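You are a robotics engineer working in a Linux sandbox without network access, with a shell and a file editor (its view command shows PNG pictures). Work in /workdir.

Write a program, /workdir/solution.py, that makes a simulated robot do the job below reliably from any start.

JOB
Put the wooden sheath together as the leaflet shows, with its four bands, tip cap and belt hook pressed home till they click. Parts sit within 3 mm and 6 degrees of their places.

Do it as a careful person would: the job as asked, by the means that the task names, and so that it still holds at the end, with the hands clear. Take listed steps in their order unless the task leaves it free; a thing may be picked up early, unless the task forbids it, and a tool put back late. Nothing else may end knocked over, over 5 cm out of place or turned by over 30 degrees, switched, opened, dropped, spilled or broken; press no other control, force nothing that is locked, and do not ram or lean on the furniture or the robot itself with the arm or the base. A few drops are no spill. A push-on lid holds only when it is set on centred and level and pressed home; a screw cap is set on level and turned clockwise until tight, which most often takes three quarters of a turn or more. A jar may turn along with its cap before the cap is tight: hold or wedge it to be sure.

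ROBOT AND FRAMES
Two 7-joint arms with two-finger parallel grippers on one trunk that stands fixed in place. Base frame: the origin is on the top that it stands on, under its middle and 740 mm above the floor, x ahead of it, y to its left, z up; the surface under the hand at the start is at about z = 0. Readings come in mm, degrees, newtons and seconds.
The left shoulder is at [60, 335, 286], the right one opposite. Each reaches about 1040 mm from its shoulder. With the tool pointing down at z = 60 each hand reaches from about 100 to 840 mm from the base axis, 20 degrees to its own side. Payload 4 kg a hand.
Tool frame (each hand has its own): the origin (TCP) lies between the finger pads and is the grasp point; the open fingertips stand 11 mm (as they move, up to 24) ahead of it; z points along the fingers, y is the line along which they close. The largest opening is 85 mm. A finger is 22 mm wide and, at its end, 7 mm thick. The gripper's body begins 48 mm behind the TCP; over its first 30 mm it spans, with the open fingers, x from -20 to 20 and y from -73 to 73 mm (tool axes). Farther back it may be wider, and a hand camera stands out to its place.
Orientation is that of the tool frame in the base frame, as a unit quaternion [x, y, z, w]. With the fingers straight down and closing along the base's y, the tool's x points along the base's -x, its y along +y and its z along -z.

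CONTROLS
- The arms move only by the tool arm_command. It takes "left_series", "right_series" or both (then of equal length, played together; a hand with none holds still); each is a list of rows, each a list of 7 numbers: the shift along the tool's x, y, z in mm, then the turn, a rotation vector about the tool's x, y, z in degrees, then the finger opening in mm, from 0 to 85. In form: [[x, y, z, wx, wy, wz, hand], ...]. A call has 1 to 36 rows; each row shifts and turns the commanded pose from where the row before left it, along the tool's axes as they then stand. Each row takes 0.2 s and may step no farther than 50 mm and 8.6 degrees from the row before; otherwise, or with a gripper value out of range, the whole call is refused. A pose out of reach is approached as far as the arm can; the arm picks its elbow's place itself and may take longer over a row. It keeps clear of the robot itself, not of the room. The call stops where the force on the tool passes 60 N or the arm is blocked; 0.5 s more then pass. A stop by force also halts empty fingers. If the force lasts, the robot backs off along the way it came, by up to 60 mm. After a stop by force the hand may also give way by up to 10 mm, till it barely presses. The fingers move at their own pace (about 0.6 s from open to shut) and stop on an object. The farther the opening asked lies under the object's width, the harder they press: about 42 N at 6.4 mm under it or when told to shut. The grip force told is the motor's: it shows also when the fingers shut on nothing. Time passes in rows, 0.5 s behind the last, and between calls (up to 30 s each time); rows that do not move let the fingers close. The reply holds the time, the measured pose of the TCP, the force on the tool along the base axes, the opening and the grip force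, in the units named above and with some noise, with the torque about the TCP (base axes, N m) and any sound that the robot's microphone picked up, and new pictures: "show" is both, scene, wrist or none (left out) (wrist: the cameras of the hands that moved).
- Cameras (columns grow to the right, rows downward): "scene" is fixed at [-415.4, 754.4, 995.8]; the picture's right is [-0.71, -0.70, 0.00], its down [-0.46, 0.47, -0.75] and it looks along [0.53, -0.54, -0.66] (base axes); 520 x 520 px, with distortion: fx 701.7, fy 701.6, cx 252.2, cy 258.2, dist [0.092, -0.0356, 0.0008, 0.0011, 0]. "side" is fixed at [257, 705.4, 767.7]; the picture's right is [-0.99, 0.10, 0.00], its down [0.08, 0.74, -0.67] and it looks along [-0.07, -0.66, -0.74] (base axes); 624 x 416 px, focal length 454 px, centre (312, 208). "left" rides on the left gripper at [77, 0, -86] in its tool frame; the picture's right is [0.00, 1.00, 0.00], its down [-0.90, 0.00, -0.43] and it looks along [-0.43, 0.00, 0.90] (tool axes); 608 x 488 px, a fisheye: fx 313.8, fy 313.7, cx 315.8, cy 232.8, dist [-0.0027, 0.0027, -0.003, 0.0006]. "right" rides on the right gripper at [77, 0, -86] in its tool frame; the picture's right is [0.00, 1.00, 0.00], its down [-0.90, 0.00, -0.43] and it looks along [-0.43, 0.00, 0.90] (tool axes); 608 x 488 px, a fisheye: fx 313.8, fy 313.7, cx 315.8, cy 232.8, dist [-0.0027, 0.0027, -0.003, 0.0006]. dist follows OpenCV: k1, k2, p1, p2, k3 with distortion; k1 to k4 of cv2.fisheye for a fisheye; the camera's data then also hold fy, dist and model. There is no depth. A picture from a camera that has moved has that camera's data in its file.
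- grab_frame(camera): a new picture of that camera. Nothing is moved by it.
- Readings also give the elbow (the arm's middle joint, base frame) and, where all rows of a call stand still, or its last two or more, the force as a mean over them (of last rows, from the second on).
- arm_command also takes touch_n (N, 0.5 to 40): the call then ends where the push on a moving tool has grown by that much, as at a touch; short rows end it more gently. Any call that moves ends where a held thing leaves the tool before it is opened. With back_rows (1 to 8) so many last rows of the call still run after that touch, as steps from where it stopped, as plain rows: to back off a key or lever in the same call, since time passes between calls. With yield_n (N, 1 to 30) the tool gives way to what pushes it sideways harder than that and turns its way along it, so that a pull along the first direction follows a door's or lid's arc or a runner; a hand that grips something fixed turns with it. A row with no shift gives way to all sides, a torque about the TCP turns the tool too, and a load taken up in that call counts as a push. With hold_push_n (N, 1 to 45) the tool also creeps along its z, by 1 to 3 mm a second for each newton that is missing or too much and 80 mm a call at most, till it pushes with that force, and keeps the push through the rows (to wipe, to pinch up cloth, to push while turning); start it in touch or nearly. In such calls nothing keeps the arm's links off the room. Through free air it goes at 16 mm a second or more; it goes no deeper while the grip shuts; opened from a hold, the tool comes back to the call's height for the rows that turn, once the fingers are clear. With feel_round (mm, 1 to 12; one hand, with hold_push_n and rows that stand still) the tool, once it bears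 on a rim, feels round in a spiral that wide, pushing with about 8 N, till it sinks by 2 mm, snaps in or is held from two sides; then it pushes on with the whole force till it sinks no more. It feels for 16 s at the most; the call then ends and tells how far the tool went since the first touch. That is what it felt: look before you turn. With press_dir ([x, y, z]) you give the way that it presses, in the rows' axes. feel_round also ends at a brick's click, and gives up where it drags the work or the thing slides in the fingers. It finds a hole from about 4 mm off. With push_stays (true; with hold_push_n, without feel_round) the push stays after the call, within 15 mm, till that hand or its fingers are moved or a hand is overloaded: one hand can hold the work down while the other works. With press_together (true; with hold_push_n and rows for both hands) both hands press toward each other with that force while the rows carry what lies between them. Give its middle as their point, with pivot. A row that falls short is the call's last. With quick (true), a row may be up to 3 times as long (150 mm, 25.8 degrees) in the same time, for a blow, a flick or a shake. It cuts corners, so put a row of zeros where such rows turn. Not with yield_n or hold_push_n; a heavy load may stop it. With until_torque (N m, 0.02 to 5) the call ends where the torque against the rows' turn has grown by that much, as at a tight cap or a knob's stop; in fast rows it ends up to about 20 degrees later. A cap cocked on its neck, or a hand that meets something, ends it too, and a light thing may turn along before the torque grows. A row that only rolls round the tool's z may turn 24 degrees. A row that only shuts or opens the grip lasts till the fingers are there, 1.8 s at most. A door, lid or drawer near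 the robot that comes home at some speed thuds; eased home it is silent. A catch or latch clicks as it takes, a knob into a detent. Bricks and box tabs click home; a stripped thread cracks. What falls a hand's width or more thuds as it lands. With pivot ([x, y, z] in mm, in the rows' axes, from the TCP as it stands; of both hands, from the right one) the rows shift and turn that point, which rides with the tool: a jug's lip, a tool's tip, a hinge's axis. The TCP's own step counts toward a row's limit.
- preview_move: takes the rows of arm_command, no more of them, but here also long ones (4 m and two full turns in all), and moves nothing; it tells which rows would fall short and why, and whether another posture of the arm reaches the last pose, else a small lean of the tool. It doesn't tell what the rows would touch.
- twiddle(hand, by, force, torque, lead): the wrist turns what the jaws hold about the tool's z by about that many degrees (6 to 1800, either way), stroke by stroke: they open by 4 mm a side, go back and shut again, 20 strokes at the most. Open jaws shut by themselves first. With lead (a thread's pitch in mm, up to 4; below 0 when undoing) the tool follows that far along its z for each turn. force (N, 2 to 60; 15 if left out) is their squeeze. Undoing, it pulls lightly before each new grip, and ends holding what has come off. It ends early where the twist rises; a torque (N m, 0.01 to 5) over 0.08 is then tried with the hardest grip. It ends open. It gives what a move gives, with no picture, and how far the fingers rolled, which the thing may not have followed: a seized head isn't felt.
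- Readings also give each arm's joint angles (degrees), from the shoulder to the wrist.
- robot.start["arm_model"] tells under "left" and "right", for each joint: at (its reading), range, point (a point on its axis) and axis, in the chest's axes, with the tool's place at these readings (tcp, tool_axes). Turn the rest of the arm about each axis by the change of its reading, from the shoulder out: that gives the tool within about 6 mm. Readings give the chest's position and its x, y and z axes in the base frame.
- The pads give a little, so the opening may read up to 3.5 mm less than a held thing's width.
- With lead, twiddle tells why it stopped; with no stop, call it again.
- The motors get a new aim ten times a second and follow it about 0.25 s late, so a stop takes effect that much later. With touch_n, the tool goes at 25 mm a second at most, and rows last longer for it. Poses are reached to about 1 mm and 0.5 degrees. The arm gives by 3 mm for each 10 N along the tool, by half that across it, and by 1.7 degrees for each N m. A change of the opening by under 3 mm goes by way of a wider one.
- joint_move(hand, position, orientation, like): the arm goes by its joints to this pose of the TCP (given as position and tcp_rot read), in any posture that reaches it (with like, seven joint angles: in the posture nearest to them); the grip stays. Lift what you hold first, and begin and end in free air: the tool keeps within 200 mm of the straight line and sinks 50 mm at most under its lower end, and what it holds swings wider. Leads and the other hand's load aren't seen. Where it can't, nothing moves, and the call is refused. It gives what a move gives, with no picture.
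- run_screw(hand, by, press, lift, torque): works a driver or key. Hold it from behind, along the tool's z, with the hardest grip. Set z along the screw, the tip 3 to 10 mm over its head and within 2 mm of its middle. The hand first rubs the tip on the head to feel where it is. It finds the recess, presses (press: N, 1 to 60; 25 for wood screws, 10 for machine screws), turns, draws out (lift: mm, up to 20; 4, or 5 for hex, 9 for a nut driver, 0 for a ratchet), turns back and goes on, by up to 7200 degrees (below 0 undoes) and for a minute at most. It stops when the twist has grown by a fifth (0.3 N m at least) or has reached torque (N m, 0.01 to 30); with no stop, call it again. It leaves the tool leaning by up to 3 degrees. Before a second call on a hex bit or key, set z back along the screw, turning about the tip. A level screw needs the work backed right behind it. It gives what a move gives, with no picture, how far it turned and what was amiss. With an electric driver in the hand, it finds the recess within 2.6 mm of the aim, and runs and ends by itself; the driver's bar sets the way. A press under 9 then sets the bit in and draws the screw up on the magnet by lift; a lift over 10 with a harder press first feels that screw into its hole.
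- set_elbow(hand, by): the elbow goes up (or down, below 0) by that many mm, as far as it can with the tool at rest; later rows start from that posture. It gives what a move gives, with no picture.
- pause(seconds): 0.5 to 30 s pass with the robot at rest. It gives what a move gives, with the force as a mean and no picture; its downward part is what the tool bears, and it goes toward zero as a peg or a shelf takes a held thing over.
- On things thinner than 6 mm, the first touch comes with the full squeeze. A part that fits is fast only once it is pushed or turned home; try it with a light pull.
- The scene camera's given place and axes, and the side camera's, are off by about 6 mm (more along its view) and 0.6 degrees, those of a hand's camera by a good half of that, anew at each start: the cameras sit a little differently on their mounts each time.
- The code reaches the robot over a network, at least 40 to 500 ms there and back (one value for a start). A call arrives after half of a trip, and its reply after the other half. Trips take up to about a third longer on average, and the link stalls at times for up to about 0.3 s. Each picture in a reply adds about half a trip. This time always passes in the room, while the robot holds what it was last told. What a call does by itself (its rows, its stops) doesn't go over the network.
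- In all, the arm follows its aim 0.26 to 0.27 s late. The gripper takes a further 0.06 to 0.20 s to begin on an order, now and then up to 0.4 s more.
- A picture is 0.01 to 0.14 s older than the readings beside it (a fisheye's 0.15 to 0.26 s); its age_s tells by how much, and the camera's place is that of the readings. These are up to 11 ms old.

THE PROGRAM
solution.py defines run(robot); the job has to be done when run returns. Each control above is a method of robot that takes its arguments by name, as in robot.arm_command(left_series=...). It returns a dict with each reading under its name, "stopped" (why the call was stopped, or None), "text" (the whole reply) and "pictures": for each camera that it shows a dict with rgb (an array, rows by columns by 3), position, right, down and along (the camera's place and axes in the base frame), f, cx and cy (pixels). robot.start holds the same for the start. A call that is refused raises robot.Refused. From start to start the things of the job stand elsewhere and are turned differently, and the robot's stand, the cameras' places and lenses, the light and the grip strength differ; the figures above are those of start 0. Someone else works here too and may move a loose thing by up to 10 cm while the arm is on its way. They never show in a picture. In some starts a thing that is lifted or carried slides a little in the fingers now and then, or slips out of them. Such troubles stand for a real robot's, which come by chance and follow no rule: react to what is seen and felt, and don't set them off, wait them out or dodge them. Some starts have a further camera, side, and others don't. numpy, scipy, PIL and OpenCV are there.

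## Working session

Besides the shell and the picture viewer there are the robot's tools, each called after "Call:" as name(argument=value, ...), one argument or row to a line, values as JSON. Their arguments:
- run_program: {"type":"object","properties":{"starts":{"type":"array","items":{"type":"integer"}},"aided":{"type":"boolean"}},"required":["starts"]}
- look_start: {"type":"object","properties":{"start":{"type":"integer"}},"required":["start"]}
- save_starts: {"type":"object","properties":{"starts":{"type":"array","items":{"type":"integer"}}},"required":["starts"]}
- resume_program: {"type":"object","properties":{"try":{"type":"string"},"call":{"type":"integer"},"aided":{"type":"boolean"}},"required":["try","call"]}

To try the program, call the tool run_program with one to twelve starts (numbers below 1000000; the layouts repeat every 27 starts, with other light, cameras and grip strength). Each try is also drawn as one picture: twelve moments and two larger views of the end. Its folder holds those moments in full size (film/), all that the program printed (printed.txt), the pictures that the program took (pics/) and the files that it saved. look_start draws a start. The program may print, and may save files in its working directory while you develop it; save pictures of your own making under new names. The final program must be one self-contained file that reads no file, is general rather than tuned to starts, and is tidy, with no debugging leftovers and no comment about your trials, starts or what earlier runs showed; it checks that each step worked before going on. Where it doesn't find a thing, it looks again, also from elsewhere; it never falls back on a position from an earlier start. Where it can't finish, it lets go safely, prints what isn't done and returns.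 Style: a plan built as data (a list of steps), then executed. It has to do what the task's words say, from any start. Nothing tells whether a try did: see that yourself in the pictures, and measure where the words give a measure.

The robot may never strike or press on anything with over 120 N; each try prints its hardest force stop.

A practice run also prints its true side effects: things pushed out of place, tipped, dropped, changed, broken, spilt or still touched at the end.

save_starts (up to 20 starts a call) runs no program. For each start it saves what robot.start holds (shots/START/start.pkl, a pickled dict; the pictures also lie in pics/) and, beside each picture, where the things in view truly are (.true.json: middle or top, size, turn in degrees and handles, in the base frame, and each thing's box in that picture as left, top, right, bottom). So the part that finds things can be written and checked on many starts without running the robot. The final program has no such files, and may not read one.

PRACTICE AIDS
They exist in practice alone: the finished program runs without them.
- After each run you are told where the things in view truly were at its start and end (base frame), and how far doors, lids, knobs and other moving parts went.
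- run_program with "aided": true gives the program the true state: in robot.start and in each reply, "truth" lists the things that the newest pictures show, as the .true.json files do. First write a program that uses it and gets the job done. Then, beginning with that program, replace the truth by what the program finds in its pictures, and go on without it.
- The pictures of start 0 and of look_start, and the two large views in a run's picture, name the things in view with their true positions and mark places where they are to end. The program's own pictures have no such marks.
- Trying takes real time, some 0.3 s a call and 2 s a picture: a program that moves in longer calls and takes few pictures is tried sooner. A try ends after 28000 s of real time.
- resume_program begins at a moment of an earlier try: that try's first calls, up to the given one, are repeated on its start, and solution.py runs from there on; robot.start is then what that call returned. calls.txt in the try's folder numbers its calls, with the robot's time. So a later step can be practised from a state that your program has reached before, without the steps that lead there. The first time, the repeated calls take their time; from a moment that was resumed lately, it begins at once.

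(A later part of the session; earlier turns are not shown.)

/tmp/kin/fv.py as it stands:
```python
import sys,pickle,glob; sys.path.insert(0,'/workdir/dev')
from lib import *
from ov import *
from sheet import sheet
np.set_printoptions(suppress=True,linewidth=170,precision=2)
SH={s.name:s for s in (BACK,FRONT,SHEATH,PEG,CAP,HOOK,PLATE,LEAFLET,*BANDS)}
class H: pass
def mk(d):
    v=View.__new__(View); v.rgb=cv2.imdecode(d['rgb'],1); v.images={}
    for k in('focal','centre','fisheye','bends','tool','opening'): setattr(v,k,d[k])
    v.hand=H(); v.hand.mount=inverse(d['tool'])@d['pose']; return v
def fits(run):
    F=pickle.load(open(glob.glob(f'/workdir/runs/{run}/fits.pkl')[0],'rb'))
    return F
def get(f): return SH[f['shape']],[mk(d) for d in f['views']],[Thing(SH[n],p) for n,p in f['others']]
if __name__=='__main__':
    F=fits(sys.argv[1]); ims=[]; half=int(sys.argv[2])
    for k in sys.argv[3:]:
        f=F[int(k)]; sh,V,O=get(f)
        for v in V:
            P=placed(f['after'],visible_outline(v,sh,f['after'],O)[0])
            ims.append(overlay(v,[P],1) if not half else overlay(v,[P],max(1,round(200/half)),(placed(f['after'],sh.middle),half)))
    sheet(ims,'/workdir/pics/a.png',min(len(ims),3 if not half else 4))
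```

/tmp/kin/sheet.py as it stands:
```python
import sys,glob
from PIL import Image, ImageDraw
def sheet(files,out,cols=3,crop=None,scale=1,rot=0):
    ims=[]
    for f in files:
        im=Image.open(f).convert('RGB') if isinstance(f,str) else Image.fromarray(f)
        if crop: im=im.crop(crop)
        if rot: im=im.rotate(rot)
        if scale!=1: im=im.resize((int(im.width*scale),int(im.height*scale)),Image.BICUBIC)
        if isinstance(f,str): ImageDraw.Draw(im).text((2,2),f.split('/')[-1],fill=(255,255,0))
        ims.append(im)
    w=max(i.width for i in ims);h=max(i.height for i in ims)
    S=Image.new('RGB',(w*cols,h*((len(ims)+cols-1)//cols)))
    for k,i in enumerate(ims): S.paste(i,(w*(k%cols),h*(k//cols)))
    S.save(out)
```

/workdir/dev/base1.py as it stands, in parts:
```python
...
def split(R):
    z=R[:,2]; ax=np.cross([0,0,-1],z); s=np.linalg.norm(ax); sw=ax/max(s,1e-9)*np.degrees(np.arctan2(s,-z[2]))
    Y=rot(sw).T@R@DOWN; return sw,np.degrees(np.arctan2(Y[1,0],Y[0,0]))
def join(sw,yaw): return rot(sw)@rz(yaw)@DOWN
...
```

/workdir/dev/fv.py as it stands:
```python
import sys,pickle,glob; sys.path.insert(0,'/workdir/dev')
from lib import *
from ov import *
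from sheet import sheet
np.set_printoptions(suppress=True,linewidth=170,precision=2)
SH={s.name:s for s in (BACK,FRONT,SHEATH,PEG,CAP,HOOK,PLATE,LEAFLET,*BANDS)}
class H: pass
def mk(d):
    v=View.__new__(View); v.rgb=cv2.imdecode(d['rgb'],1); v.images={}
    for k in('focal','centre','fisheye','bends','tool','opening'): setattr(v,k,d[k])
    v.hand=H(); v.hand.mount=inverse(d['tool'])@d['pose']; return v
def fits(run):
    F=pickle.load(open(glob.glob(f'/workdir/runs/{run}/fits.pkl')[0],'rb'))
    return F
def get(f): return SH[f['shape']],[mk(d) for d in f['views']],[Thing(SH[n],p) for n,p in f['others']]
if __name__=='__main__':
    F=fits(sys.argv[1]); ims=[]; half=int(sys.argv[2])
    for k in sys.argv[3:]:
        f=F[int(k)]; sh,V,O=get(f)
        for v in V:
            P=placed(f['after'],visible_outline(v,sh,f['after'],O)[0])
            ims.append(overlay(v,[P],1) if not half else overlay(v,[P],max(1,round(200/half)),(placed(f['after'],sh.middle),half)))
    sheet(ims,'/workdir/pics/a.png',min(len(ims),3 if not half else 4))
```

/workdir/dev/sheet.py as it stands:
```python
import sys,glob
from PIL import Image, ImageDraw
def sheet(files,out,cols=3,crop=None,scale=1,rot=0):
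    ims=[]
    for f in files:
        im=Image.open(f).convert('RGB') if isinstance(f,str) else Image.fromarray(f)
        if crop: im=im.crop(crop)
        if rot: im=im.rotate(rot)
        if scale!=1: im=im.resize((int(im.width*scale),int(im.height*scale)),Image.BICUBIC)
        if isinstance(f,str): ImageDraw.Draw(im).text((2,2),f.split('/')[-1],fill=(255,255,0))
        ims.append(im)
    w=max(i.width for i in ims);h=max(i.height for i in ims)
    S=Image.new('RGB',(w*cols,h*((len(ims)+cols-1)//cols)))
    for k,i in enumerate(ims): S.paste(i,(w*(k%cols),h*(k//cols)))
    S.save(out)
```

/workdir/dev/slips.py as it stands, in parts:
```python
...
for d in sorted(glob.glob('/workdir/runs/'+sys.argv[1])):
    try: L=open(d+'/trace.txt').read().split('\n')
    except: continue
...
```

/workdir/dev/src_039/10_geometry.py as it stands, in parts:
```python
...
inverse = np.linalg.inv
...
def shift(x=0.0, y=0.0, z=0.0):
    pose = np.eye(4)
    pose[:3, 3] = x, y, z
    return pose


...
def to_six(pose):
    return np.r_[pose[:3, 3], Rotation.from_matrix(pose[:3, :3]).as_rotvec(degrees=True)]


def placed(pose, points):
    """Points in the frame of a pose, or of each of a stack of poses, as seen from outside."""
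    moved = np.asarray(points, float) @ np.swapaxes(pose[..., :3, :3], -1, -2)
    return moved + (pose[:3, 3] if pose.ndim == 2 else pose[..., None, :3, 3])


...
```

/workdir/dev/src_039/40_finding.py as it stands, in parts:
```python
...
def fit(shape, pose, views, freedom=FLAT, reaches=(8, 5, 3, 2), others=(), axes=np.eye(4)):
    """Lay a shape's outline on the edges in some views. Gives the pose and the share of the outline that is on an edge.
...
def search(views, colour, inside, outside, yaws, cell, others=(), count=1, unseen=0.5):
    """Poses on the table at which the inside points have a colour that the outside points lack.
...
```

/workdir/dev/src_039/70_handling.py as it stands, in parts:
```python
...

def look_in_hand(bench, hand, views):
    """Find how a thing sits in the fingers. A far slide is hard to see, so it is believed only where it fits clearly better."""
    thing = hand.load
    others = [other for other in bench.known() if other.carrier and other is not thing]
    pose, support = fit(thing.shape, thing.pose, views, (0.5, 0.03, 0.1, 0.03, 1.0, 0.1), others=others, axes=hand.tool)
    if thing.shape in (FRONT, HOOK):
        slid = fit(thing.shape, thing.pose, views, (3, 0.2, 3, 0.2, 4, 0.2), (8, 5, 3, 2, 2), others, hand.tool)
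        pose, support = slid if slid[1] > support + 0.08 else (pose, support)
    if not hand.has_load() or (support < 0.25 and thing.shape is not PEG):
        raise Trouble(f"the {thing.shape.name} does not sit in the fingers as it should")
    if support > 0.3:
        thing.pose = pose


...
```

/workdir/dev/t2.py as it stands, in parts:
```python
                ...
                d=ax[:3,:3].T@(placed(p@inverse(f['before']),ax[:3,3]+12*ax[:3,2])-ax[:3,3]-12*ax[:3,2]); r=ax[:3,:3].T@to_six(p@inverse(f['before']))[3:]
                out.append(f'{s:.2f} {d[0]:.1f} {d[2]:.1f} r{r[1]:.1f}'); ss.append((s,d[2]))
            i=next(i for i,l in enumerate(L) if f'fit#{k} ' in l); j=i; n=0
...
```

```bash
cd /workdir/dev; export OMP_NUM_THREADS=1; cat > t3.py <<'E'
from fv import *
import glob
n_all=0
for run in sorted(glob.glob('/workdir/runs/03[5-9]_*')):
    try: F=fits(run.split('/')[-1])
    except: continue
    L=open(run+'/trace.txt').read().split('\n')
    for k,f in enumerate(F):
        if f['who']=='look_in_hand' and f['shape'].startswith(sys.argv[1]):
            sh,V,O=get(f); ax=f['axes']; out=[]; ss=[]; n_all+=1
            V2=get(F[k-1])[1]
            for fr,re_,d0,vv in (((0.5,0.03,0.1,0.03,1.0,0.1),(8,5,3,2),(0,0),V),*[((3,0.2,3,0.2,4,0.2),(8,5,3,2,2),d,V) for d in ((0,0),(4,3),(-4,3))]):
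                p,s=fit(sh,shift(*ax[:3,:3]@(d0[0],0,d0[1]))@f['before'],vv,fr,re_,others=O,axes=ax)
                d=ax[:3,:3].T@(placed(p,sh.middle)-placed(f['before'],sh.middle)); r=ax[:3,:3].T@to_six(p@inverse(f['before']))[3:]
                out.append(f'{s:.2f} {d[0]:.1f} {d[2]:.1f} r{r[1]:.1f}'); ss.append((s,d[2]))
            i=next(i for i,l in enumerate(L) if f'fit#{k} ' in l); j=i; n=0
            while not re.search('TROUBLE|let_go|push_home',L[j]): n+='force' in L[j]; j+=1
            if max(s for s,_ in ss)>ss[0][0]+0.06 or 'TROUBLE' in L[j] or n>2: print(run[-12:].replace('start','').lstrip('s/'),k,f['shape'][-3:],' | '.join(out),'stops',n,L[j][-22:] if 'TROUBLE' in L[j] else '')
print(n_all)
E
(python t3.py tip > /tmp/a.txt &) ; python t3.py band > /tmp/b.txt; cat /tmp/a.txt /tmp/b.txt
```

```text
035_0 56 cap 0.46 0.6 0.0 r0.1 | 0.72 1.8 0.3 r-14.3 | 0.66 2.0 1.2 r-5.1 | 0.72 1.6 0.5 r-14.6 stops 10 
035_1 52 cap 0.50 0.1 0.0 r1.3 | 0.71 -1.0 2.1 r2.8 | 0.72 -1.2 2.3 r2.7 | 0.71 -1.3 2.5 r2.5 stops 0 
035_16 50 cap 0.71 0.6 0.0 r1.7 | 0.79 0.3 0.5 r1.9 | 0.79 0.3 0.5 r1.9 | 0.79 0.1 0.8 r1.6 stops 0 
035_18 72 cap 0.62 0.3 0.1 r1.8 | 0.80 0.2 1.0 r5.6 | 0.80 0.1 1.1 r5.6 | 0.80 -0.1 1.4 r5.3 stops 0 
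035_3 68 cap 0.58 0.0 -0.0 r-0.0 | 0.66 -0.2 -1.3 r-8.6 | 0.59 0.5 -0.6 r1.6 | 0.66 -0.4 -1.1 r-8.9 stops 1 
035_6 58 cap 0.49 -0.2 -0.0 r-0.6 | 0.69 0.6 -1.9 r-2.2 | 0.72 0.2 0.6 r4.8 | 0.67 0.3 -1.3 r-2.8 stops 0 
036_10 56 cap 0.54 -0.1 -0.0 r-0.6 | 0.65 0.4 -1.1 r-1.9 | 0.73 0.6 0.3 r5.1 | 0.64 -0.1 -0.4 r-2.6 stops 0 
036_12 53 cap 0.46 -0.0 0.0 r0.0 | 0.74 0.0 1.1 r4.5 | 0.74 -0.2 1.5 r4.2 | 0.58 -0.8 0.8 r-4.6 stops 0 
036_13 62 cap 0.62 0.4 0.1 r3.3 | 0.82 -0.0 0.9 r5.2 | 0.82 -0.0 1.0 r5.2 | 0.83 -0.3 1.3 r4.9 stops 1 
036_14 63 cap 0.52 0.7 0.0 r2.9 | 0.72 0.0 1.2 r4.2 | 0.72 0.0 1.2 r4.3 | 0.72 -0.2 1.5 r3.9 stops 0 
036_17 72 cap 0.59 0.7 0.0 r2.2 | 0.76 1.2 -0.1 r5.9 | 0.76 1.2 -0.0 r5.8 | 0.74 0.7 0.6 r5.3 stops 0 
036_18 58 cap 0.62 0.3 0.0 r1.5 | 0.77 0.2 1.1 r5.8 | 0.77 0.2 1.1 r5.8 | 0.75 -0.3 1.7 r5.3 stops 1 
036_2 60 cap 0.59 0.2 0.0 r0.9 | 0.76 -0.1 1.5 r4.6 | 0.76 -0.1 1.5 r4.7 | 0.76 -0.3 1.7 r4.3 stops 0 
036_24 53 cap 0.58 0.2 0.0 r2.3 | 0.70 0.2 0.4 r3.9 | 0.70 0.2 0.5 r3.9 | 0.70 -0.1 0.8 r3.6 stops 1 
036_25 61 cap 0.56 -0.3 -0.0 r-1.8 | 0.65 -0.1 -0.4 r-2.9 | 0.67 -0.2 1.6 r4.3 | 0.64 -0.6 0.4 r-3.6 stops 0 
036_4 56 cap 0.61 -0.4 -0.0 r-2.1 | 0.68 -0.1 -0.5 r-2.6 | 0.66 0.3 0.6 r5.2 | 0.66 -0.4 -0.2 r-3.0 stops 0 
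036_5 53 cap 0.71 0.9 0.1 r3.6 | 0.78 0.2 1.2 r3.9 | 0.77 0.2 1.2 r3.9 | 0.77 -0.2 1.6 r3.6 stops 4 
038_136 57 cap 0.74 -0.1 -0.0 r-2.4 | 0.80 0.5 -1.0 r-2.7 | 0.80 0.5 -1.0 r-2.8 | 0.80 0.3 -0.8 r-2.9 stops 10 
038_14 66 cap 0.61 0.6 -0.0 r-3.2 | 0.78 1.9 -1.8 r-2.9 | 0.78 1.9 -1.8 r-2.9 | 0.78 1.6 -1.4 r-3.5 stops 0 
038_143 57 cap 0.66 -0.1 0.0 r1.3 | 0.78 0.8 -1.3 r2.8 | 0.78 0.8 -1.2 r2.7 | 0.77 0.6 -1.0 r2.6 stops 0 
038_144 78 cap 0.55 0.5 0.1 r2.2 | 0.72 -0.0 1.3 r3.8 | 0.36 1.4 8.1 r-1.0 | 0.72 -0.3 1.7 r3.4 stops 0 
038_146 52 cap 0.55 0.3 0.0 r1.2 | 0.78 -0.4 1.5 r3.0 | 0.78 -0.4 1.5 r3.0 | 0.78 -0.6 1.9 r2.8 stops 0 
038_150 60 cap 0.38 2.4 0.1 r-0.9 | 0.56 2.8 0.2 r-2.6 | 0.76 3.7 0.9 r5.9 | 0.56 2.7 0.5 r-2.9 stops 0 
038_154 57 cap 0.47 2.9 0.1 r1.4 | 0.74 4.6 -0.3 r-3.1 | 0.66 4.4 2.1 r4.3 | 0.74 4.4 0.1 r-3.5 stops 0 
038_156 54 cap 0.57 0.4 0.1 r1.2 | 0.77 -0.1 1.8 r4.5 | 0.77 -0.1 1.8 r4.5 | 0.78 -0.3 2.1 r4.2 stops 0 
038_157 53 cap 0.55 0.6 0.0 r2.3 | 0.75 1.2 -0.1 r6.3 | 0.76 1.1 -0.1 r6.2 | 0.76 0.9 0.2 r5.9 stops 4 
038_158 67 cap 0.60 0.1 0.0 r1.2 | 0.71 0.0 1.1 r4.6 | 0.70 -0.0 1.1 r4.6 | 0.70 -0.3 1.5 r4.2 stops 4 
038_161 83 cap 0.62 0.3 0.1 r3.5 | 0.78 -0.9 1.8 r3.5 | 0.79 -1.0 1.9 r3.4 | 0.78 -1.2 2.2 r3.2 stops 0 
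039_164 77 cap 0.35 2.7 0.1 r2.1 | 0.68 4.6 0.7 r-3.7 | 0.73 4.5 2.9 r4.9 | 0.66 4.4 1.1 r-4.2 stops 8 
039_165 54 cap 0.65 0.3 0.0 r0.3 | 0.68 0.1 -0.1 r-2.2 | 0.72 0.4 0.2 r1.8 | 0.69 -0.4 -0.5 r-8.7 stops 5 
039_166 55 cap 0.54 0.3 0.0 r0.2 | 0.72 0.1 1.8 r5.3 | 0.72 0.1 1.8 r5.4 | 0.65 -0.4 0.5 r-4.2 stops 0 
039_169 59 cap 0.56 0.0 -0.0 r-0.4 | 0.66 0.4 -1.9 r-5.9 | 0.52 1.4 -1.4 r3.2 | 0.66 0.2 -1.6 r-6.4 stops 2 
039_171 70 cap 0.47 -0.3 -0.0 r-1.3 | 0.66 0.2 -1.1 r-3.5 | 0.62 -0.4 2.0 r4.3 | 0.65 -0.2 -0.5 r-4.1 stops 0 
039_172 56 cap 0.54 0.1 -0.0 r-0.1 | 0.70 0.3 -0.9 r-1.9 | 0.65 0.7 -0.5 r1.8 | 0.69 0.1 -0.8 r-3.0 stops 0 
44
035_0 31 d 1 0.54 0.0 -0.1 r0.1 | 0.80 1.4 -2.0 r-0.6 | 0.50 2.3 -0.1 r-8.1 | 0.80 1.3 -1.9 r-0.6 stops 0 
035_0 39 d 2 0.55 -0.0 -0.1 r0.3 | 0.80 1.5 -2.2 r-0.7 | 0.52 2.4 -0.1 r-7.9 | 0.80 1.4 -2.1 r-0.7 stops 0 
035_0 45 d 3 0.58 -0.2 -0.0 r-0.7 | 0.75 1.0 -1.6 r-1.5 | 0.48 2.1 0.4 r-9.7 | 0.74 0.9 -1.5 r-1.4 stops 0 
035_0 50 d 4 0.59 -0.2 -0.0 r0.5 | 0.77 1.1 -1.9 r-0.5 | 0.53 2.3 0.0 r-10.3 | 0.77 1.1 -1.8 r-0.4 stops 0 
035_1 28 d 1 0.52 -0.5 -0.1 r1.0 | 0.61 0.8 -1.5 r0.4 | 0.51 2.3 -0.2 r-7.5 | 0.62 0.7 -1.4 r0.5 stops 0 
035_1 35 d 2 0.51 -0.5 -0.0 r1.1 | 0.60 1.0 -1.7 r0.5 | 0.53 2.6 -0.2 r-8.5 | 0.60 0.9 -1.7 r0.6 stops 0 
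035_1 41 d 3 0.46 -0.2 -0.0 r0.4 | 0.54 1.3 -1.7 r-0.0 | 0.51 2.6 0.2 r-9.4 | 0.50 0.6 -1.0 r0.4 stops 0 
035_1 46 d 4 0.50 -0.2 -0.0 r0.5 | 0.60 1.1 -2.0 r1.3 | 0.37 3.7 0.6 r-14.7 | 0.60 0.9 -1.7 r1.3 stops 0 
035_16 28 d 1 0.58 0.0 -0.0 r-0.3 | 0.65 1.3 -1.4 r-1.1 | 0.33 3.7 2.2 r4.1 | 0.65 1.3 -1.3 r-1.0 stops 0 
035_16 35 d 2 0.50 0.1 0.0 r0.1 | 0.52 1.2 -1.2 r-0.7 | 0.29 3.9 3.1 r1.6 | 0.59 0.7 -1.4 r1.9 stops 0 
035_16 40 d 3 0.48 -0.2 0.0 r-0.2 | 0.57 0.1 -1.3 r2.6 | 0.30 3.2 3.6 r5.9 | 0.55 0.1 -1.6 r3.5 stops 0 
035_16 45 d 4 0.47 -0.4 0.0 r-0.7 | 0.57 0.1 -0.8 r-0.5 | 0.41 2.7 2.1 r-17.3 | 0.57 -0.2 -0.5 r-0.1 stops 0 
035_18 34 d 1 0.59 -0.1 -0.1 r-0.0 | 0.71 0.8 -1.3 r-0.8 | 0.32 3.1 2.7 r1.3 | 0.71 0.8 -1.2 r-0.8 stops 0 
035_18 56 d 2 0.61 -0.2 -0.0 r0.1 | 0.70 0.7 -1.2 r-0.6 | 0.44 1.3 0.5 r-6.2 | 0.70 0.6 -1.1 r-0.5 stops 0 
035_18 62 d 3 0.61 -0.0 -0.0 r-0.1 | 0.70 1.0 -1.4 r-0.9 | 0.47 2.1 0.8 r-9.2 | 0.70 0.9 -1.3 r-0.8 stops 0 
035_18 67 d 4 0.60 -0.1 -0.0 r0.3 | 0.69 0.5 -1.0 r-0.2 | 0.45 1.5 0.6 r-7.0 | 0.69 0.4 -0.8 r-0.1 stops 0 
035_20 32 d 1 0.61 -0.3 -0.1 r-0.3 | 0.73 0.5 -1.3 r-0.4 | 0.35 2.9 2.7 r3.4 | 0.73 0.5 -1.2 r-0.4 stops 0 
035_20 42 d 1 0.56 0.2 -0.1 r-0.0 | 0.72 1.2 -1.4 r-0.4 | 0.38 3.6 2.3 r5.5 | 0.72 1.2 -1.4 r-0.4 stops 0 
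035_20 56 d 3 0.55 -0.5 -0.0 r-0.7 | 0.65 0.5 -1.3 r-1.1 | 0.33 3.5 3.9 r-7.5 | 0.65 0.4 -1.2 r-1.0 stops 0 
035_24 29 d 1 0.68 0.4 -0.0 r-0.6 | 0.78 0.9 -0.7 r-1.2 | 0.54 1.6 1.2 r-7.5 | 0.78 0.9 -0.7 r-1.2 stops 2 
035_24 64 d 2 0.66 0.3 -0.1 r-0.2 | 0.82 1.1 -1.3 r-1.1 | 0.54 1.9 0.7 r-8.9 | 0.82 1.1 -1.2 r-1.1 stops 0 
035_24 72 d 3 0.71 0.3 -0.0 r-1.0 | 0.81 1.0 -1.0 r-1.6 | 0.30 3.2 2.5 r6.9 | 0.81 1.0 -0.9 r-1.6 stops 0 
035_3 32 d 1 0.59 -0.7 -0.1 r-0.3 | 0.84 0.3 -1.6 r-1.3 | 0.35 2.2 2.3 r2.4 | 0.83 0.3 -1.6 r-1.3 stops 0 
035_3 40 d 2 0.61 -0.7 -0.1 r-0.4 | 0.83 0.2 -1.5 r-1.6 | 0.29 2.1 2.8 r0.3 | 0.83 0.2 -1.4 r-1.6 stops 0 
035_3 48 d 3 0.57 -0.4 -0.1 r-1.0 | 0.82 1.0 -2.0 r-1.8 | 0.47 1.9 0.3 r-10.5 | 0.82 0.9 -1.9 r-1.8 stops 0 
035_3 53 d 4 0.17 2.1 0.1 r-1.4 | 0.56 2.6 2.9 r6.3 | 0.76 4.0 3.4 r-0.4 | 0.56 2.5 3.0 r6.3 stops 0 gers as it should @661
035_3 58 d 4 0.55 -0.8 -0.1 r0.6 | 0.79 0.4 -2.0 r-1.0 | 0.46 1.5 0.2 r-9.7 | 0.78 0.4 -1.9 r-0.9 stops 0 
035_6 30 d 1 0.55 -0.6 -0.1 r0.6 | 0.75 1.0 -2.2 r-0.2 | 0.48 1.7 -0.3 r-6.4 | 0.75 1.0 -2.1 r-0.1 stops 0 
035_6 40 d 2 0.57 -0.7 -0.1 r0.5 | 0.76 0.8 -2.1 r-0.3 | 0.38 3.5 2.3 r3.7 | 0.76 0.7 -2.1 r-0.3 stops 0 
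035_6 46 d 3 0.56 -0.2 -0.0 r-0.2 | 0.76 1.5 -2.5 r-1.0 | 0.36 4.2 2.8 r-7.6 | 0.76 1.4 -2.3 r-0.9 stops 0 
035_6 52 d 4 0.54 -0.3 -0.1 r0.4 | 0.75 1.5 -2.6 r-0.2 | 0.56 3.2 -0.4 r-11.5 | 0.75 1.4 -2.5 r-0.2 stops 0 
036_10 29 d 1 0.63 -0.5 -0.1 r-0.3 | 0.78 0.4 -1.2 r-1.3 | 0.47 1.0 1.0 r-8.4 | 0.78 0.3 -1.1 r-1.2 stops 0 
036_10 37 d 2 0.60 -0.1 -0.1 r-0.2 | 0.81 1.0 -1.6 r-1.5 | 0.47 1.8 0.5 r-8.4 | 0.81 1.0 -1.6 r-1.4 stops 0 
036_10 43 d 3 0.57 -0.1 -0.0 r-0.8 | 0.78 1.2 -1.8 r-2.3 | 0.48 1.5 -0.2 r-5.1 | 0.79 1.1 -1.7 r-2.3 stops 0 
036_10 49 d 4 0.57 -0.0 -0.0 r0.3 | 0.72 1.1 -1.7 r-1.0 | 0.32 3.1 0.5 r-14.3 | 0.71 1.0 -1.6 r-0.8 stops 0 
036_12 29 d 1 0.54 -0.0 -0.1 r0.5 | 0.78 1.3 -1.8 r-0.3 | 0.39 3.6 2.2 r4.6 | 0.78 1.3 -1.8 r-0.3 stops 0 
036_12 37 d 2 0.61 -0.6 -0.1 r0.5 | 0.75 0.6 -1.6 r0.0 | 0.56 1.6 0.6 r-7.9 | 0.75 0.5 -1.5 r0.1 stops 0 
036_12 43 d 3 0.55 -0.3 -0.0 r-0.0 | 0.67 0.8 -1.6 r-0.5 | 0.37 3.1 2.1 r-15.7 | 0.67 0.7 -1.5 r-0.5 stops 0 
036_12 48 d 4 0.56 -0.3 -0.0 r-0.3 | 0.73 0.8 -2.0 r0.5 | 0.44 1.7 0.5 r-19.7 | 0.73 0.7 -1.9 r0.5 stops 0 
036_13 37 d 1 0.62 -0.0 -0.0 r-0.1 | 0.70 0.9 -1.3 r-0.7 | 0.52 1.9 0.5 r-7.5 | 0.70 0.9 -1.2 r-0.7 stops 4 
036_13 51 d 3 0.63 -0.0 -0.0 r-0.5 | 0.69 1.0 -1.3 r-1.1 | 0.47 2.2 0.3 r-9.3 | 0.69 0.9 -1.2 r-1.1 stops 0 
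036_14 32 d 1 0.54 0.1 -0.0 r1.1 | 0.73 1.8 -2.2 r0.2 | 0.57 2.6 -0.4 r-6.1 | 0.74 1.7 -2.1 r0.3 stops 0 
036_14 40 d 2 0.62 2.7 0.0 r0.1 | 0.74 3.6 -0.9 r-0.4 | 0.74 3.6 -0.9 r-0.6 | 0.74 3.6 -0.9 r-0.4 stops 0 
036_14 46 d 3 0.50 -0.2 -0.0 r0.6 | 0.61 1.5 -2.2 r0.1 | 0.50 3.1 -0.3 r-9.7 | 0.61 1.4 -2.1 r0.2 stops 0 
036_14 54 d 4 0.54 -0.3 -0.0 r1.1 | 0.66 1.3 -2.1 r0.9 | 0.39 3.9 1.4 r-16.8 | 0.67 1.1 -1.9 r1.0 stops 0 
036_17 36 d 1 0.59 -0.1 -0.0 r0.4 | 0.79 0.8 -1.2 r-0.4 | 0.38 2.4 2.8 r-14.5 | 0.79 0.7 -1.1 r-0.4 stops 0 
036_17 44 d 2 0.62 -0.2 -0.0 r0.1 | 0.77 0.6 -1.1 r-0.5 | 0.51 1.1 1.0 r-7.4 | 0.77 0.5 -1.0 r-0.5 stops 0 
036_17 49 d 3 0.62 0.3 -0.0 r-0.4 | 0.76 1.4 -1.6 r-1.5 | 0.47 2.5 0.7 r-9.4 | 0.76 1.4 -1.5 r-1.5 stops 0 
036_17 57 d 4 0.54 0.3 -0.0 r0.4 | 0.70 1.5 -1.6 r-0.5 | 0.52 1.9 0.5 r-21.8 | 0.70 1.4 -1.5 r-0.4 stops 0 
036_17 67 d 4 0.58 0.3 -0.0 r0.4 | 0.72 1.2 -1.1 r0.1 | 0.49 1.9 1.0 r-7.7 | 0.71 1.2 -1.0 r0.1 stops 0 
036_18 30 d 1 0.55 -0.3 -0.1 r0.1 | 0.69 0.8 -1.4 r-0.5 | 0.51 1.8 0.1 r-8.2 | 0.68 0.7 -1.4 r-0.5 stops 0 
036_18 38 d 2 0.52 4.4 0.1 r1.4 | 0.67 4.6 0.8 r-0.3 | 0.70 4.6 0.9 r-0.8 | 0.71 4.6 0.7 r-0.2 stops 0 
036_18 48 d 3 0.59 -0.1 -0.0 r-0.3 | 0.70 1.1 -1.6 r-1.1 | 0.48 2.4 0.4 r-9.5 | 0.70 1.0 -1.5 r-1.1 stops 0 
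036_18 53 d 4 0.57 -0.1 -0.0 r-0.2 | 0.66 0.9 -1.4 r-1.0 | 0.40 1.3 0.1 r-5.6 | 0.66 0.7 -1.1 r-0.9 stops 0 
036_2 32 d 1 0.65 -0.3 -0.1 r0.3 | 0.74 0.4 -1.0 r-0.1 | 0.51 1.0 0.9 r-6.8 | 0.74 0.4 -1.0 r-0.1 stops 0 
036_2 40 d 2 0.67 -0.3 -0.1 r-0.0 | 0.76 0.4 -1.2 r-0.4 | 0.33 2.7 2.7 r7.9 | 0.76 0.4 -1.1 r-0.4 stops 0 
036_2 55 d 4 0.64 -0.0 -0.0 r0.7 | 0.73 0.8 -1.3 r0.3 | 0.49 1.7 1.0 r-8.3 | 0.72 0.8 -1.2 r0.3 stops 0 
036_24 29 d 1 0.69 0.1 -0.1 r-0.3 | 0.79 0.7 -1.0 r-0.8 | 0.51 1.3 0.9 r-7.6 | 0.79 0.7 -1.0 r-0.8 stops 0 
036_24 37 d 2 0.66 0.0 -0.1 r-0.2 | 0.78 0.8 -1.2 r-0.9 | 0.54 1.5 0.8 r-8.2 | 0.78 0.8 -1.2 r-0.8 stops 0 
036_24 43 d 3 0.68 0.3 -0.1 r-0.8 | 0.80 1.1 -1.2 r-1.7 | 0.48 2.0 1.0 r-9.7 | 0.80 1.1 -1.1 r-1.7 stops 0 
036_24 48 d 4 0.66 -0.2 -0.1 r0.3 | 0.72 0.6 -1.1 r-0.3 | 0.48 1.0 1.3 r-8.3 | 0.72 0.5 -1.0 r-0.3 stops 0 
036_25 38 d 1 0.67 -0.2 -0.1 r-0.2 | 0.80 0.5 -0.9 r-0.5 | 0.38 2.5 3.1 r1.1 | 0.79 0.4 -0.9 r-0.5 stops 0 
036_25 46 d 2 0.63 -0.0 -0.0 r-0.4 | 0.78 0.8 -1.1 r-0.8 | 0.61 1.5 0.8 r-7.6 | 0.78 0.7 -1.0 r-0.8 stops 0 
036_25 51 d 3 0.68 0.3 -0.0 r-0.9 | 0.79 1.0 -1.0 r-1.4 | 0.50 1.3 -0.0 r-4.2 | 0.79 0.9 -0.9 r-1.4 stops 0 
036_25 56 d 4 0.62 -0.4 -0.0 r-0.5 | 0.71 0.2 -0.8 r-0.9 | 0.45 1.0 1.0 r-8.8 | 0.70 0.1 -0.7 r-0.9 stops 0 
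036_4 29 d 1 0.59 -0.3 -0.1 r0.4 | 0.83 0.9 -1.7 r-0.8 | 0.38 3.0 2.4 r-0.9 | 0.83 0.9 -1.6 r-0.8 stops 0 
036_4 37 d 2 0.59 -0.3 -0.0 r0.0 | 0.82 0.9 -1.7 r-0.9 | 0.31 2.9 2.6 r1.5 | 0.81 0.8 -1.6 r-0.8 stops 0 
036_4 45 d 3 0.61 -0.4 -0.0 r-0.8 | 0.75 0.7 -1.5 r-1.7 | 0.45 1.1 -0.1 r-5.4 | 0.75 0.6 -1.4 r-1.7 stops 0 
036_4 51 d 4 0.55 -0.3 -0.0 r0.2 | 0.71 0.7 -1.5 r-0.4 | 0.44 1.7 0.5 r-8.1 | 0.71 0.6 -1.4 r-0.3 stops 0 
036_5 28 d 1 0.61 0.2 -0.0 r-0.3 | 0.72 0.9 -1.0 r-0.6 | 0.38 2.6 2.3 r-0.1 | 0.72 0.9 -1.0 r-0.6 stops 0 
036_5 36 d 2 0.68 -0.2 -0.1 r-0.3 | 0.80 0.6 -1.1 r-0.9 | 0.53 1.2 0.9 r-8.1 | 0.80 0.6 -1.1 r-0.9 stops 0 
036_5 41 d 3 0.66 -0.3 -0.1 r-0.7 | 0.79 0.6 -1.2 r-1.4 | 0.50 1.7 0.9 r-10.0 | 0.79 0.6 -1.2 r-1.4 stops 0 
036_5 47 d 4 0.62 -0.2 -0.0 r0.3 | 0.72 0.8 -1.4 r-0.3 | 0.57 1.8 0.0 r-26.3 | 0.72 0.7 -1.2 r-0.3 stops 0 
036_7 39 d 1 0.54 -0.2 -0.1 r-0.3 | 0.65 0.8 -1.4 r-1.0 | 0.32 2.9 3.1 r-2.9 | 0.65 0.7 -1.3 r-1.0 stops 0 
036_7 48 d 2 0.48 3.7 0.1 r2.1 | 0.62 4.0 0.7 r2.3 | 0.66 4.1 1.1 r-2.6 | 0.63 3.9 0.6 r2.9 stops 0 
036_7 54 d 3 0.56 -0.0 -0.0 r-0.6 | 0.65 1.0 -1.4 r-1.7 | 0.38 4.0 2.4 r10.7 | 0.65 0.9 -1.3 r-1.6 stops 0 
036_7 60 d 4 0.55 -0.4 -0.0 r-0.3 | 0.63 0.5 -1.4 r-0.5 | 0.23 6.4 0.1 r-4.9 | 0.63 0.4 -1.3 r-0.5 stops 0 
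038_136 28 d 1 0.51 0.1 -0.0 r0.4 | 0.61 1.4 -1.8 r-0.0 | 0.54 2.7 -0.1 r-8.0 | 0.61 1.4 -1.8 r-0.0 stops 0 
038_136 35 d 2 0.53 -0.5 -0.1 r0.4 | 0.65 1.0 -2.2 r-0.3 | 0.45 1.8 -0.4 r-6.0 | 0.65 1.0 -2.1 r-0.2 stops 0 
038_136 40 d 3 0.46 -0.4 -0.0 r0.1 | 0.56 1.3 -2.4 r-0.5 | 0.51 2.9 -0.3 r-10.4 | 0.57 1.2 -2.3 r-0.5 stops 0 
038_136 45 d 4 0.51 0.0 -0.0 r0.5 | 0.65 1.6 -2.5 r0.5 | 0.54 4.3 -1.4 r-11.7 | 0.65 1.5 -2.3 r0.5 stops 0 
038_14 41 d 2 0.56 -0.1 -0.1 r0.4 | 0.74 1.3 -1.9 r0.0 | 0.57 2.6 0.1 r-8.6 | 0.74 1.3 -1.8 r0.0 stops 0 
038_14 47 d 3 0.62 -0.2 -0.0 r-0.0 | 0.72 1.0 -1.6 r-0.5 | 0.41 3.1 2.8 r-17.4 | 0.72 0.9 -1.5 r-0.4 stops 0 
038_14 52 d 4 0.54 0.0 -0.0 r0.4 | 0.68 1.4 -2.1 r0.5 | 0.42 2.0 0.3 r-21.2 | 0.68 1.3 -2.0 r0.5 stops 0 
038_143 29 d 1 0.55 -0.5 -0.1 r-0.1 | 0.70 0.9 -1.8 r-1.0 | 0.37 3.2 2.1 r2.5 | 0.70 0.9 -1.7 r-1.0 stops 0 
038_143 37 d 2 0.59 0.1 -0.0 r-0.5 | 0.74 1.5 -2.0 r-0.9 | 0.32 4.0 2.8 r0.7 | 0.70 1.4 -2.2 r0.2 stops 0 
038_143 45 d 3 0.56 -0.5 -0.0 r-1.1 | 0.71 0.8 -1.7 r-1.6 | 0.29 2.7 1.8 r-0.6 | 0.71 0.7 -1.6 r-1.6 stops 0 
038_143 51 d 4 0.56 0.0 -0.0 r-0.6 | 0.63 1.4 -2.0 r-1.2 | 0.33 4.4 2.9 r-7.3 | 0.67 1.4 -2.3 r1.1 stops 0 
038_144 49 d 1 0.42 3.9 0.2 r3.2 | 0.75 3.7 2.1 r-0.2 | 0.75 3.7 2.1 r-0.2 | 0.64 3.6 1.8 r1.6 stops 0 
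038_144 60 d 2 0.57 -0.1 -0.1 r0.2 | 0.72 1.3 -1.9 r-0.5 | 0.58 2.3 0.3 r-8.5 | 0.72 1.2 -1.8 r-0.5 stops 0 
038_144 65 d 3 0.55 0.1 -0.0 r-0.6 | 0.70 1.5 -2.0 r-1.3 | 0.37 3.4 3.6 r-14.5 | 0.70 1.4 -1.9 r-1.2 stops 0 
038_144 70 d 4 0.59 -0.4 -0.0 r0.1 | 0.69 0.8 -2.0 r-0.0 | 0.52 1.0 0.8 r-22.5 | 0.70 0.7 -1.7 r-0.2 stops 0 
038_146 41 d 3 0.56 -0.4 -0.0 r0.0 | 0.62 0.8 -1.5 r-0.2 | 0.39 3.0 2.4 r-16.6 | 0.62 0.7 -1.4 r-0.1 stops 0 
038_150 28 d 1 0.41 4.1 0.1 r2.7 | 0.77 3.4 2.2 r0.0 | 0.78 3.4 2.4 r-0.6 | 0.78 3.4 2.2 r0.3 stops 2 
038_150 36 d 2 0.53 4.0 0.1 r0.5 | 0.76 4.0 0.4 r-0.4 | 0.76 4.0 0.4 r-0.6 | 0.77 4.0 0.2 r0.8 stops 0 
038_150 43 d 3 0.57 0.7 0.0 r-0.4 | 0.78 1.3 -0.8 r-0.8 | 0.45 2.5 1.3 r-9.6 | 0.77 1.3 -0.7 r-0.8 stops 0 
038_150 49 d 4 0.03 -0.3 -0.0 r0.3 | 0.03 -0.3 -0.3 r-0.1 | 0.08 4.6 2.9 r-3.1 | 0.03 -3.6 3.3 r-0.5 stops 0 gers as it should @610
038_150 55 d 4 0.49 -0.1 -0.0 r1.0 | 0.72 1.5 -2.3 r-0.0 | 0.44 2.6 -0.1 r-9.0 | 0.71 1.4 -2.1 r0.1 stops 0 
038_154 28 d 1 0.48 0.1 -0.0 r0.4 | 0.73 1.6 -2.2 r-0.9 | 0.54 2.4 -0.4 r-5.6 | 0.73 1.5 -2.1 r-0.9 stops 0 
038_154 36 d 2 0.51 -0.3 -0.1 r1.1 | 0.71 1.2 -2.2 r-0.3 | 0.51 1.9 -0.1 r-6.4 | 0.71 1.1 -2.1 r-0.3 stops 0 
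038_154 41 d 3 0.58 0.1 -0.0 r-0.1 | 0.77 1.5 -2.0 r-0.9 | 0.44 2.3 -0.0 r-7.5 | 0.77 1.5 -1.9 r-0.8 stops 0 
038_154 46 d 4 0.52 -0.7 -0.1 r1.4 | 0.71 0.8 -2.0 r0.8 | 0.47 1.8 -0.1 r-7.0 | 0.69 0.8 -1.9 r0.9 stops 0 
038_156 28 d 1 0.66 0.1 -0.1 r-0.1 | 0.76 0.8 -0.9 r-0.6 | 0.42 2.4 2.0 r-12.6 | 0.76 0.8 -0.9 r-0.6 stops 0 
038_156 36 d 2 0.68 0.0 -0.1 r0.2 | 0.78 0.8 -1.0 r-0.2 | 0.33 2.8 2.9 r1.0 | 0.78 0.7 -1.0 r-0.2 stops 0 
038_156 42 d 3 0.63 -0.0 -0.1 r-0.6 | 0.73 0.7 -1.0 r-1.0 | 0.34 2.9 2.8 r6.5 | 0.73 0.7 -1.0 r-1.0 stops 0 
038_156 48 d 4 0.63 0.3 -0.0 r0.2 | 0.72 1.2 -1.2 r-0.2 | 0.46 1.9 1.1 r-8.6 | 0.71 1.1 -1.1 r-0.2 stops 0 
038_157 29 d 1 0.58 -0.2 -0.1 r0.5 | 0.70 0.9 -1.5 r-0.3 | 0.51 1.5 0.2 r-6.5 | 0.70 0.9 -1.5 r-0.3 stops 0 
038_157 37 d 2 0.57 -0.3 -0.1 r0.3 | 0.71 0.9 -1.7 r-0.8 | 0.53 2.0 0.0 r-8.0 | 0.71 0.8 -1.7 r-0.8 stops 0 
038_157 43 d 3 0.57 -0.2 -0.0 r-0.4 | 0.68 1.0 -1.6 r-1.4 | 0.48 2.1 0.2 r-8.7 | 0.68 0.9 -1.5 r-1.4 stops 0 
038_157 48 d 4 0.58 -0.4 -0.0 r-0.1 | 0.65 0.5 -1.5 r-0.3 | 0.48 1.2 0.5 r-7.2 | 0.65 0.4 -1.4 r-0.2 stops 0 
038_158 32 d 1 0.08 0.5 -0.0 r0.3 | 0.17 2.4 0.7 r2.2 | 0.65 5.7 7.5 r-0.8 | 0.16 2.1 0.2 r3.0 stops 0 gers as it should @349
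038_158 37 d 1 0.57 -0.9 -0.1 r0.0 | 0.68 -0.1 -1.1 r-0.3 | 0.50 0.9 0.2 r-6.7 | 0.68 -0.1 -1.1 r-0.3 stops 2 
038_158 50 d 2 0.60 -0.1 -0.0 r0.4 | 0.71 1.0 -1.4 r-0.7 | 0.52 1.9 0.3 r-6.2 | 0.71 0.9 -1.3 r-0.6 stops 0 
038_158 56 d 3 0.54 0.0 -0.0 r-0.0 | 0.66 1.3 -1.8 r-1.1 | 0.47 2.5 -0.1 r-7.8 | 0.66 1.2 -1.7 r-1.0 stops 0 
038_161 32 d 1 0.63 -0.2 -0.1 r0.2 | 0.86 0.9 -1.5 r-0.6 | 0.57 2.1 0.3 r-8.7 | 0.86 0.9 -1.5 r-0.6 stops 0 
038_161 46 d 1 0.63 0.0 -0.1 r0.4 | 0.82 1.2 -1.4 r-0.4 | 0.40 1.8 0.6 r-16.4 | 0.82 1.1 -1.4 r-0.3 stops 0 
038_161 54 d 2 0.70 0.1 -0.1 r0.3 | 0.80 0.9 -1.2 r0.1 | 0.57 1.8 1.0 r-7.5 | 0.80 0.9 -1.2 r0.1 stops 0 
038_161 73 d 3 0.59 -0.2 -0.1 r-0.1 | 0.77 1.1 -1.8 r-0.4 | 0.57 2.1 -0.1 r-25.3 | 0.77 1.0 -1.7 r-0.4 stops 0 
038_161 78 d 4 0.68 4.4 0.1 r1.5 | 0.77 4.8 0.1 r0.4 | 0.77 4.8 0.4 r-0.8 | 0.76 4.8 0.1 r0.6 stops 0 
039_162 32 d 1 0.65 -0.2 -0.1 r-0.3 | 0.81 0.7 -1.3 r-1.0 | 0.52 1.4 0.8 r-8.2 | 0.81 0.7 -1.2 r-1.0 stops 0 
039_162 40 d 2 0.64 0.1 -0.1 r0.1 | 0.77 0.9 -1.3 r-0.6 | 0.30 3.1 3.1 r2.5 | 0.77 0.9 -1.2 r-0.6 stops 0 
039_162 46 d 3 0.62 -0.1 -0.0 r-0.6 | 0.77 1.0 -1.5 r-1.5 | 0.48 2.2 0.7 r-10.6 | 0.77 0.9 -1.5 r-1.5 stops 0 
039_162 51 d 4 0.60 -0.2 -0.0 r-0.2 | 0.68 0.9 -1.5 r-0.8 | 0.48 1.7 0.9 r-9.6 | 0.68 0.7 -1.3 r-0.8 stops 0 
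039_163 29 d 1 0.58 -0.4 -0.1 r0.2 | 0.68 0.8 -1.4 r-0.6 | 0.59 2.2 0.4 r-9.0 | 0.68 0.8 -1.4 r-0.5 stops 0 
039_163 36 d 2 0.63 -0.5 -0.1 r0.4 | 0.74 0.6 -1.4 r-0.2 | 0.51 2.4 0.1 r-9.9 | 0.74 0.5 -1.3 r-0.1 stops 0 
039_163 41 d 3 0.55 -0.5 -0.0 r-0.2 | 0.62 0.9 -1.8 r-0.8 | 0.48 2.9 2.8 r-17.9 | 0.63 0.8 -1.6 r-0.8 stops 0 
039_163 46 d 4 0.55 -0.2 -0.0 r0.4 | 0.65 1.0 -1.7 r0.2 | 0.54 2.7 -0.1 r-9.6 | 0.65 0.9 -1.5 r0.2 stops 0 
039_164 45 d 1 0.65 -0.3 -0.1 r-0.5 | 0.78 0.6 -1.3 r-1.0 | 0.32 2.6 2.8 r4.9 | 0.78 0.6 -1.2 r-0.9 stops 0 
039_164 57 d 2 0.27 0.9 0.0 r-0.4 | 0.30 1.6 -0.5 r-0.1 | 0.75 4.3 4.8 r-0.0 | 0.30 1.4 -0.4 r-0.1 stops 3 
039_164 63 d 3 0.54 -1.0 -0.1 r0.2 | 0.76 0.6 -2.5 r-0.8 | 0.48 2.0 -0.3 r-9.8 | 0.76 0.6 -2.4 r-0.7 stops 0 
039_164 68 d 4 0.59 -0.0 -0.0 r0.4 | 0.70 1.2 -1.8 r-0.1 | 0.42 1.8 0.3 r-7.2 | 0.70 1.1 -1.6 r-0.0 stops 0 
039_165 29 d 1 0.59 0.1 -0.0 r-0.4 | 0.76 1.0 -1.1 r-1.1 | 0.55 1.7 0.8 r-7.9 | 0.76 1.0 -1.1 r-1.0 stops 0 
039_165 37 d 2 0.66 0.0 0.0 r-0.6 | 0.80 0.6 -0.8 r-1.2 | 0.55 1.6 1.1 r-7.4 | 0.80 0.6 -0.7 r-1.1 stops 0 
039_165 43 d 3 0.59 0.0 -0.0 r-0.5 | 0.75 0.9 -1.3 r-0.7 | 0.48 1.9 1.0 r-9.1 | 0.75 0.8 -1.2 r-0.7 stops 0 
039_165 48 d 4 0.61 -0.3 -0.0 r0.4 | 0.72 0.4 -1.1 r0.1 | 0.49 0.7 1.5 r-19.9 | 0.72 0.3 -1.0 r0.1 stops 0 
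039_166 30 d 1 0.62 0.0 -0.0 r0.1 | 0.70 0.7 -0.8 r-0.1 | 0.48 1.6 0.7 r-6.2 | 0.69 0.7 -0.8 r-0.1 stops 0 
039_166 38 d 2 0.59 0.0 -0.0 r-0.4 | 0.67 0.8 -1.1 r-0.9 | 0.45 1.4 0.6 r-6.7 | 0.67 0.8 -1.0 r-0.9 stops 0 
039_166 44 d 3 0.56 -0.1 -0.0 r-1.0 | 0.68 1.1 -1.5 r-1.7 | 0.48 2.3 0.5 r-10.1 | 0.68 1.0 -1.4 r-1.7 stops 0 
039_166 50 d 4 0.59 -0.1 -0.0 r0.6 | 0.69 1.1 -1.9 r-0.5 | 0.48 2.0 0.5 r-8.0 | 0.69 1.0 -1.7 r-0.4 stops 0 
039_167 34 d 1 0.64 0.3 -0.1 r-0.6 | 0.85 1.3 -1.4 r-1.2 | 0.49 1.5 0.0 r-5.4 | 0.85 1.3 -1.4 r-1.2 stops 0 
039_167 42 d 2 0.66 0.3 -0.1 r-0.2 | 0.82 1.3 -1.4 r-0.4 | 0.51 2.4 0.3 r-8.5 | 0.82 1.2 -1.4 r-0.3 stops 0 
039_167 56 d 3 0.59 -0.1 -0.1 r-0.8 | 0.80 1.1 -1.9 r-1.8 | 0.49 1.4 -0.2 r-6.5 | 0.80 1.1 -1.8 r-1.8 stops 0 
039_167 66 d 3 0.63 -0.9 -0.1 r-0.8 | 0.79 0.0 -1.5 r-1.3 | 0.43 0.8 0.8 r-4.1 | 0.79 -0.0 -1.4 r-1.2 stops 0 
039_167 72 d 4 0.53 -0.1 -0.0 r-0.1 | 0.72 1.3 -2.1 r-1.6 | 0.48 1.8 0.3 r-9.1 | 0.72 1.2 -2.0 r-1.6 stops 0 
039_168 29 d 1 0.62 -0.4 -0.1 r-0.1 | 0.75 0.6 -1.3 r-0.7 | 0.51 1.2 0.7 r-7.1 | 0.74 0.5 -1.3 r-0.7 stops 0 
039_168 37 d 2 0.58 -0.5 -0.1 r-0.1 | 0.77 0.8 -1.9 r-0.7 | 0.32 3.1 2.3 r6.8 | 0.77 0.7 -1.8 r-0.7 stops 0 
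039_168 43 d 3 0.56 -0.4 -0.0 r-0.1 | 0.75 0.9 -2.1 r-0.9 | 0.44 3.1 2.2 r-17.0 | 0.76 0.9 -2.0 r-0.8 stops 0 
039_168 49 d 4 0.55 -0.1 -0.0 r-0.0 | 0.67 1.2 -1.9 r-0.2 | 0.55 2.5 0.2 r-9.9 | 0.65 1.0 -1.8 r-0.1 stops 0 
039_169 33 d 1 0.51 -0.2 -0.1 r-0.4 | 0.61 0.8 -1.4 r-1.1 | 0.32 3.2 2.9 r0.9 | 0.61 0.8 -1.3 r-1.1 stops 0 
039_169 41 d 2 0.55 0.1 -0.0 r-0.1 | 0.62 1.0 -1.2 r-0.8 | 0.32 3.5 3.1 r2.2 | 0.62 0.9 -1.1 r-0.7 stops 0 
039_170 30 d 1 0.44 -0.4 -0.0 r0.2 | 0.56 -0.1 -1.5 r2.8 | 0.33 3.3 2.6 r5.1 | 0.56 0.1 -1.9 r3.7 stops 0 
039_170 38 d 2 0.52 -1.0 -0.1 r0.7 | 0.69 -0.0 -2.0 r3.5 | 0.28 3.1 3.7 r4.3 | 0.69 -0.1 -1.9 r3.6 stops 0 
039_170 44 d 3 0.51 -0.7 -0.0 r-0.9 | 0.58 -0.1 -0.8 r-1.4 | 0.38 2.6 3.0 r-19.1 | 0.58 -0.2 -0.7 r-1.3 stops 0 
039_170 50 d 4 0.48 -0.8 -0.0 r1.0 | 0.66 0.4 -2.6 r4.1 | 0.30 3.9 3.6 r-0.2 | 0.67 0.3 -2.4 r4.4 stops 0 
039_171 30 d 1 0.59 -0.6 -0.1 r0.8 | 0.76 0.6 -1.6 r0.0 | 0.56 2.0 -0.1 r-8.1 | 0.76 0.5 -1.6 r0.1 stops 0 
039_171 37 d 2 0.61 -0.6 -0.1 r0.6 | 0.76 0.6 -1.7 r-0.3 | 0.55 2.2 -0.1 r-9.5 | 0.76 0.6 -1.7 r-0.2 stops 0 
039_171 47 d 3 0.55 -0.2 -0.1 r0.2 | 0.78 1.8 -2.7 r-0.9 | 0.51 3.5 -0.6 r-10.7 | 0.78 1.8 -2.6 r-0.9 stops 0 
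039_171 57 d 3 0.67 1.6 0.0 r-0.4 | 0.77 2.8 -1.4 r-1.2 | 0.50 4.4 0.8 r-10.8 | 0.77 2.7 -1.4 r-1.2 stops 0 
039_171 62 d 4 0.55 -0.9 -0.1 r-0.3 | 0.71 0.3 -2.2 r0.2 | 0.37 2.6 1.3 r-16.4 | 0.70 0.2 -2.0 r0.1 stops 0 
039_172 30 d 1 0.58 -0.4 -0.1 r-0.2 | 0.84 0.8 -1.6 r-1.0 | 0.52 1.0 0.1 r-5.8 | 0.84 0.7 -1.6 r-0.9 stops 2 
039_172 38 d 2 0.59 -0.8 -0.1 r0.0 | 0.83 0.5 -1.8 r-0.8 | 0.24 2.5 2.5 r4.9 | 0.83 0.5 -1.8 r-0.8 stops 0 
039_172 44 d 3 0.57 -0.3 -0.0 r-0.5 | 0.81 1.1 -2.1 r-1.4 | 0.45 2.1 0.3 r-10.0 | 0.81 1.1 -2.0 r-1.4 stops 0 
039_172 50 d 4 0.48 -0.1 -0.0 r0.2 | 0.73 1.7 -2.6 r-0.6 | 0.30 3.8 0.3 r-14.8 | 0.73 1.6 -2.4 r-0.6 stops 0 
039_173 56 d 3 0.49 -0.5 -0.0 r0.3 | 0.57 0.3 -1.6 r1.9 | 0.33 3.3 2.8 r5.8 | 0.58 0.2 -1.5 r1.8 stops 0 
039_173 62 d 4 0.59 2.1 0.0 r1.5 | 0.68 3.0 -1.3 r2.6 | 0.51 4.7 0.1 r-7.8 | 0.69 2.9 -1.3 r3.1 stops 0 
182
```

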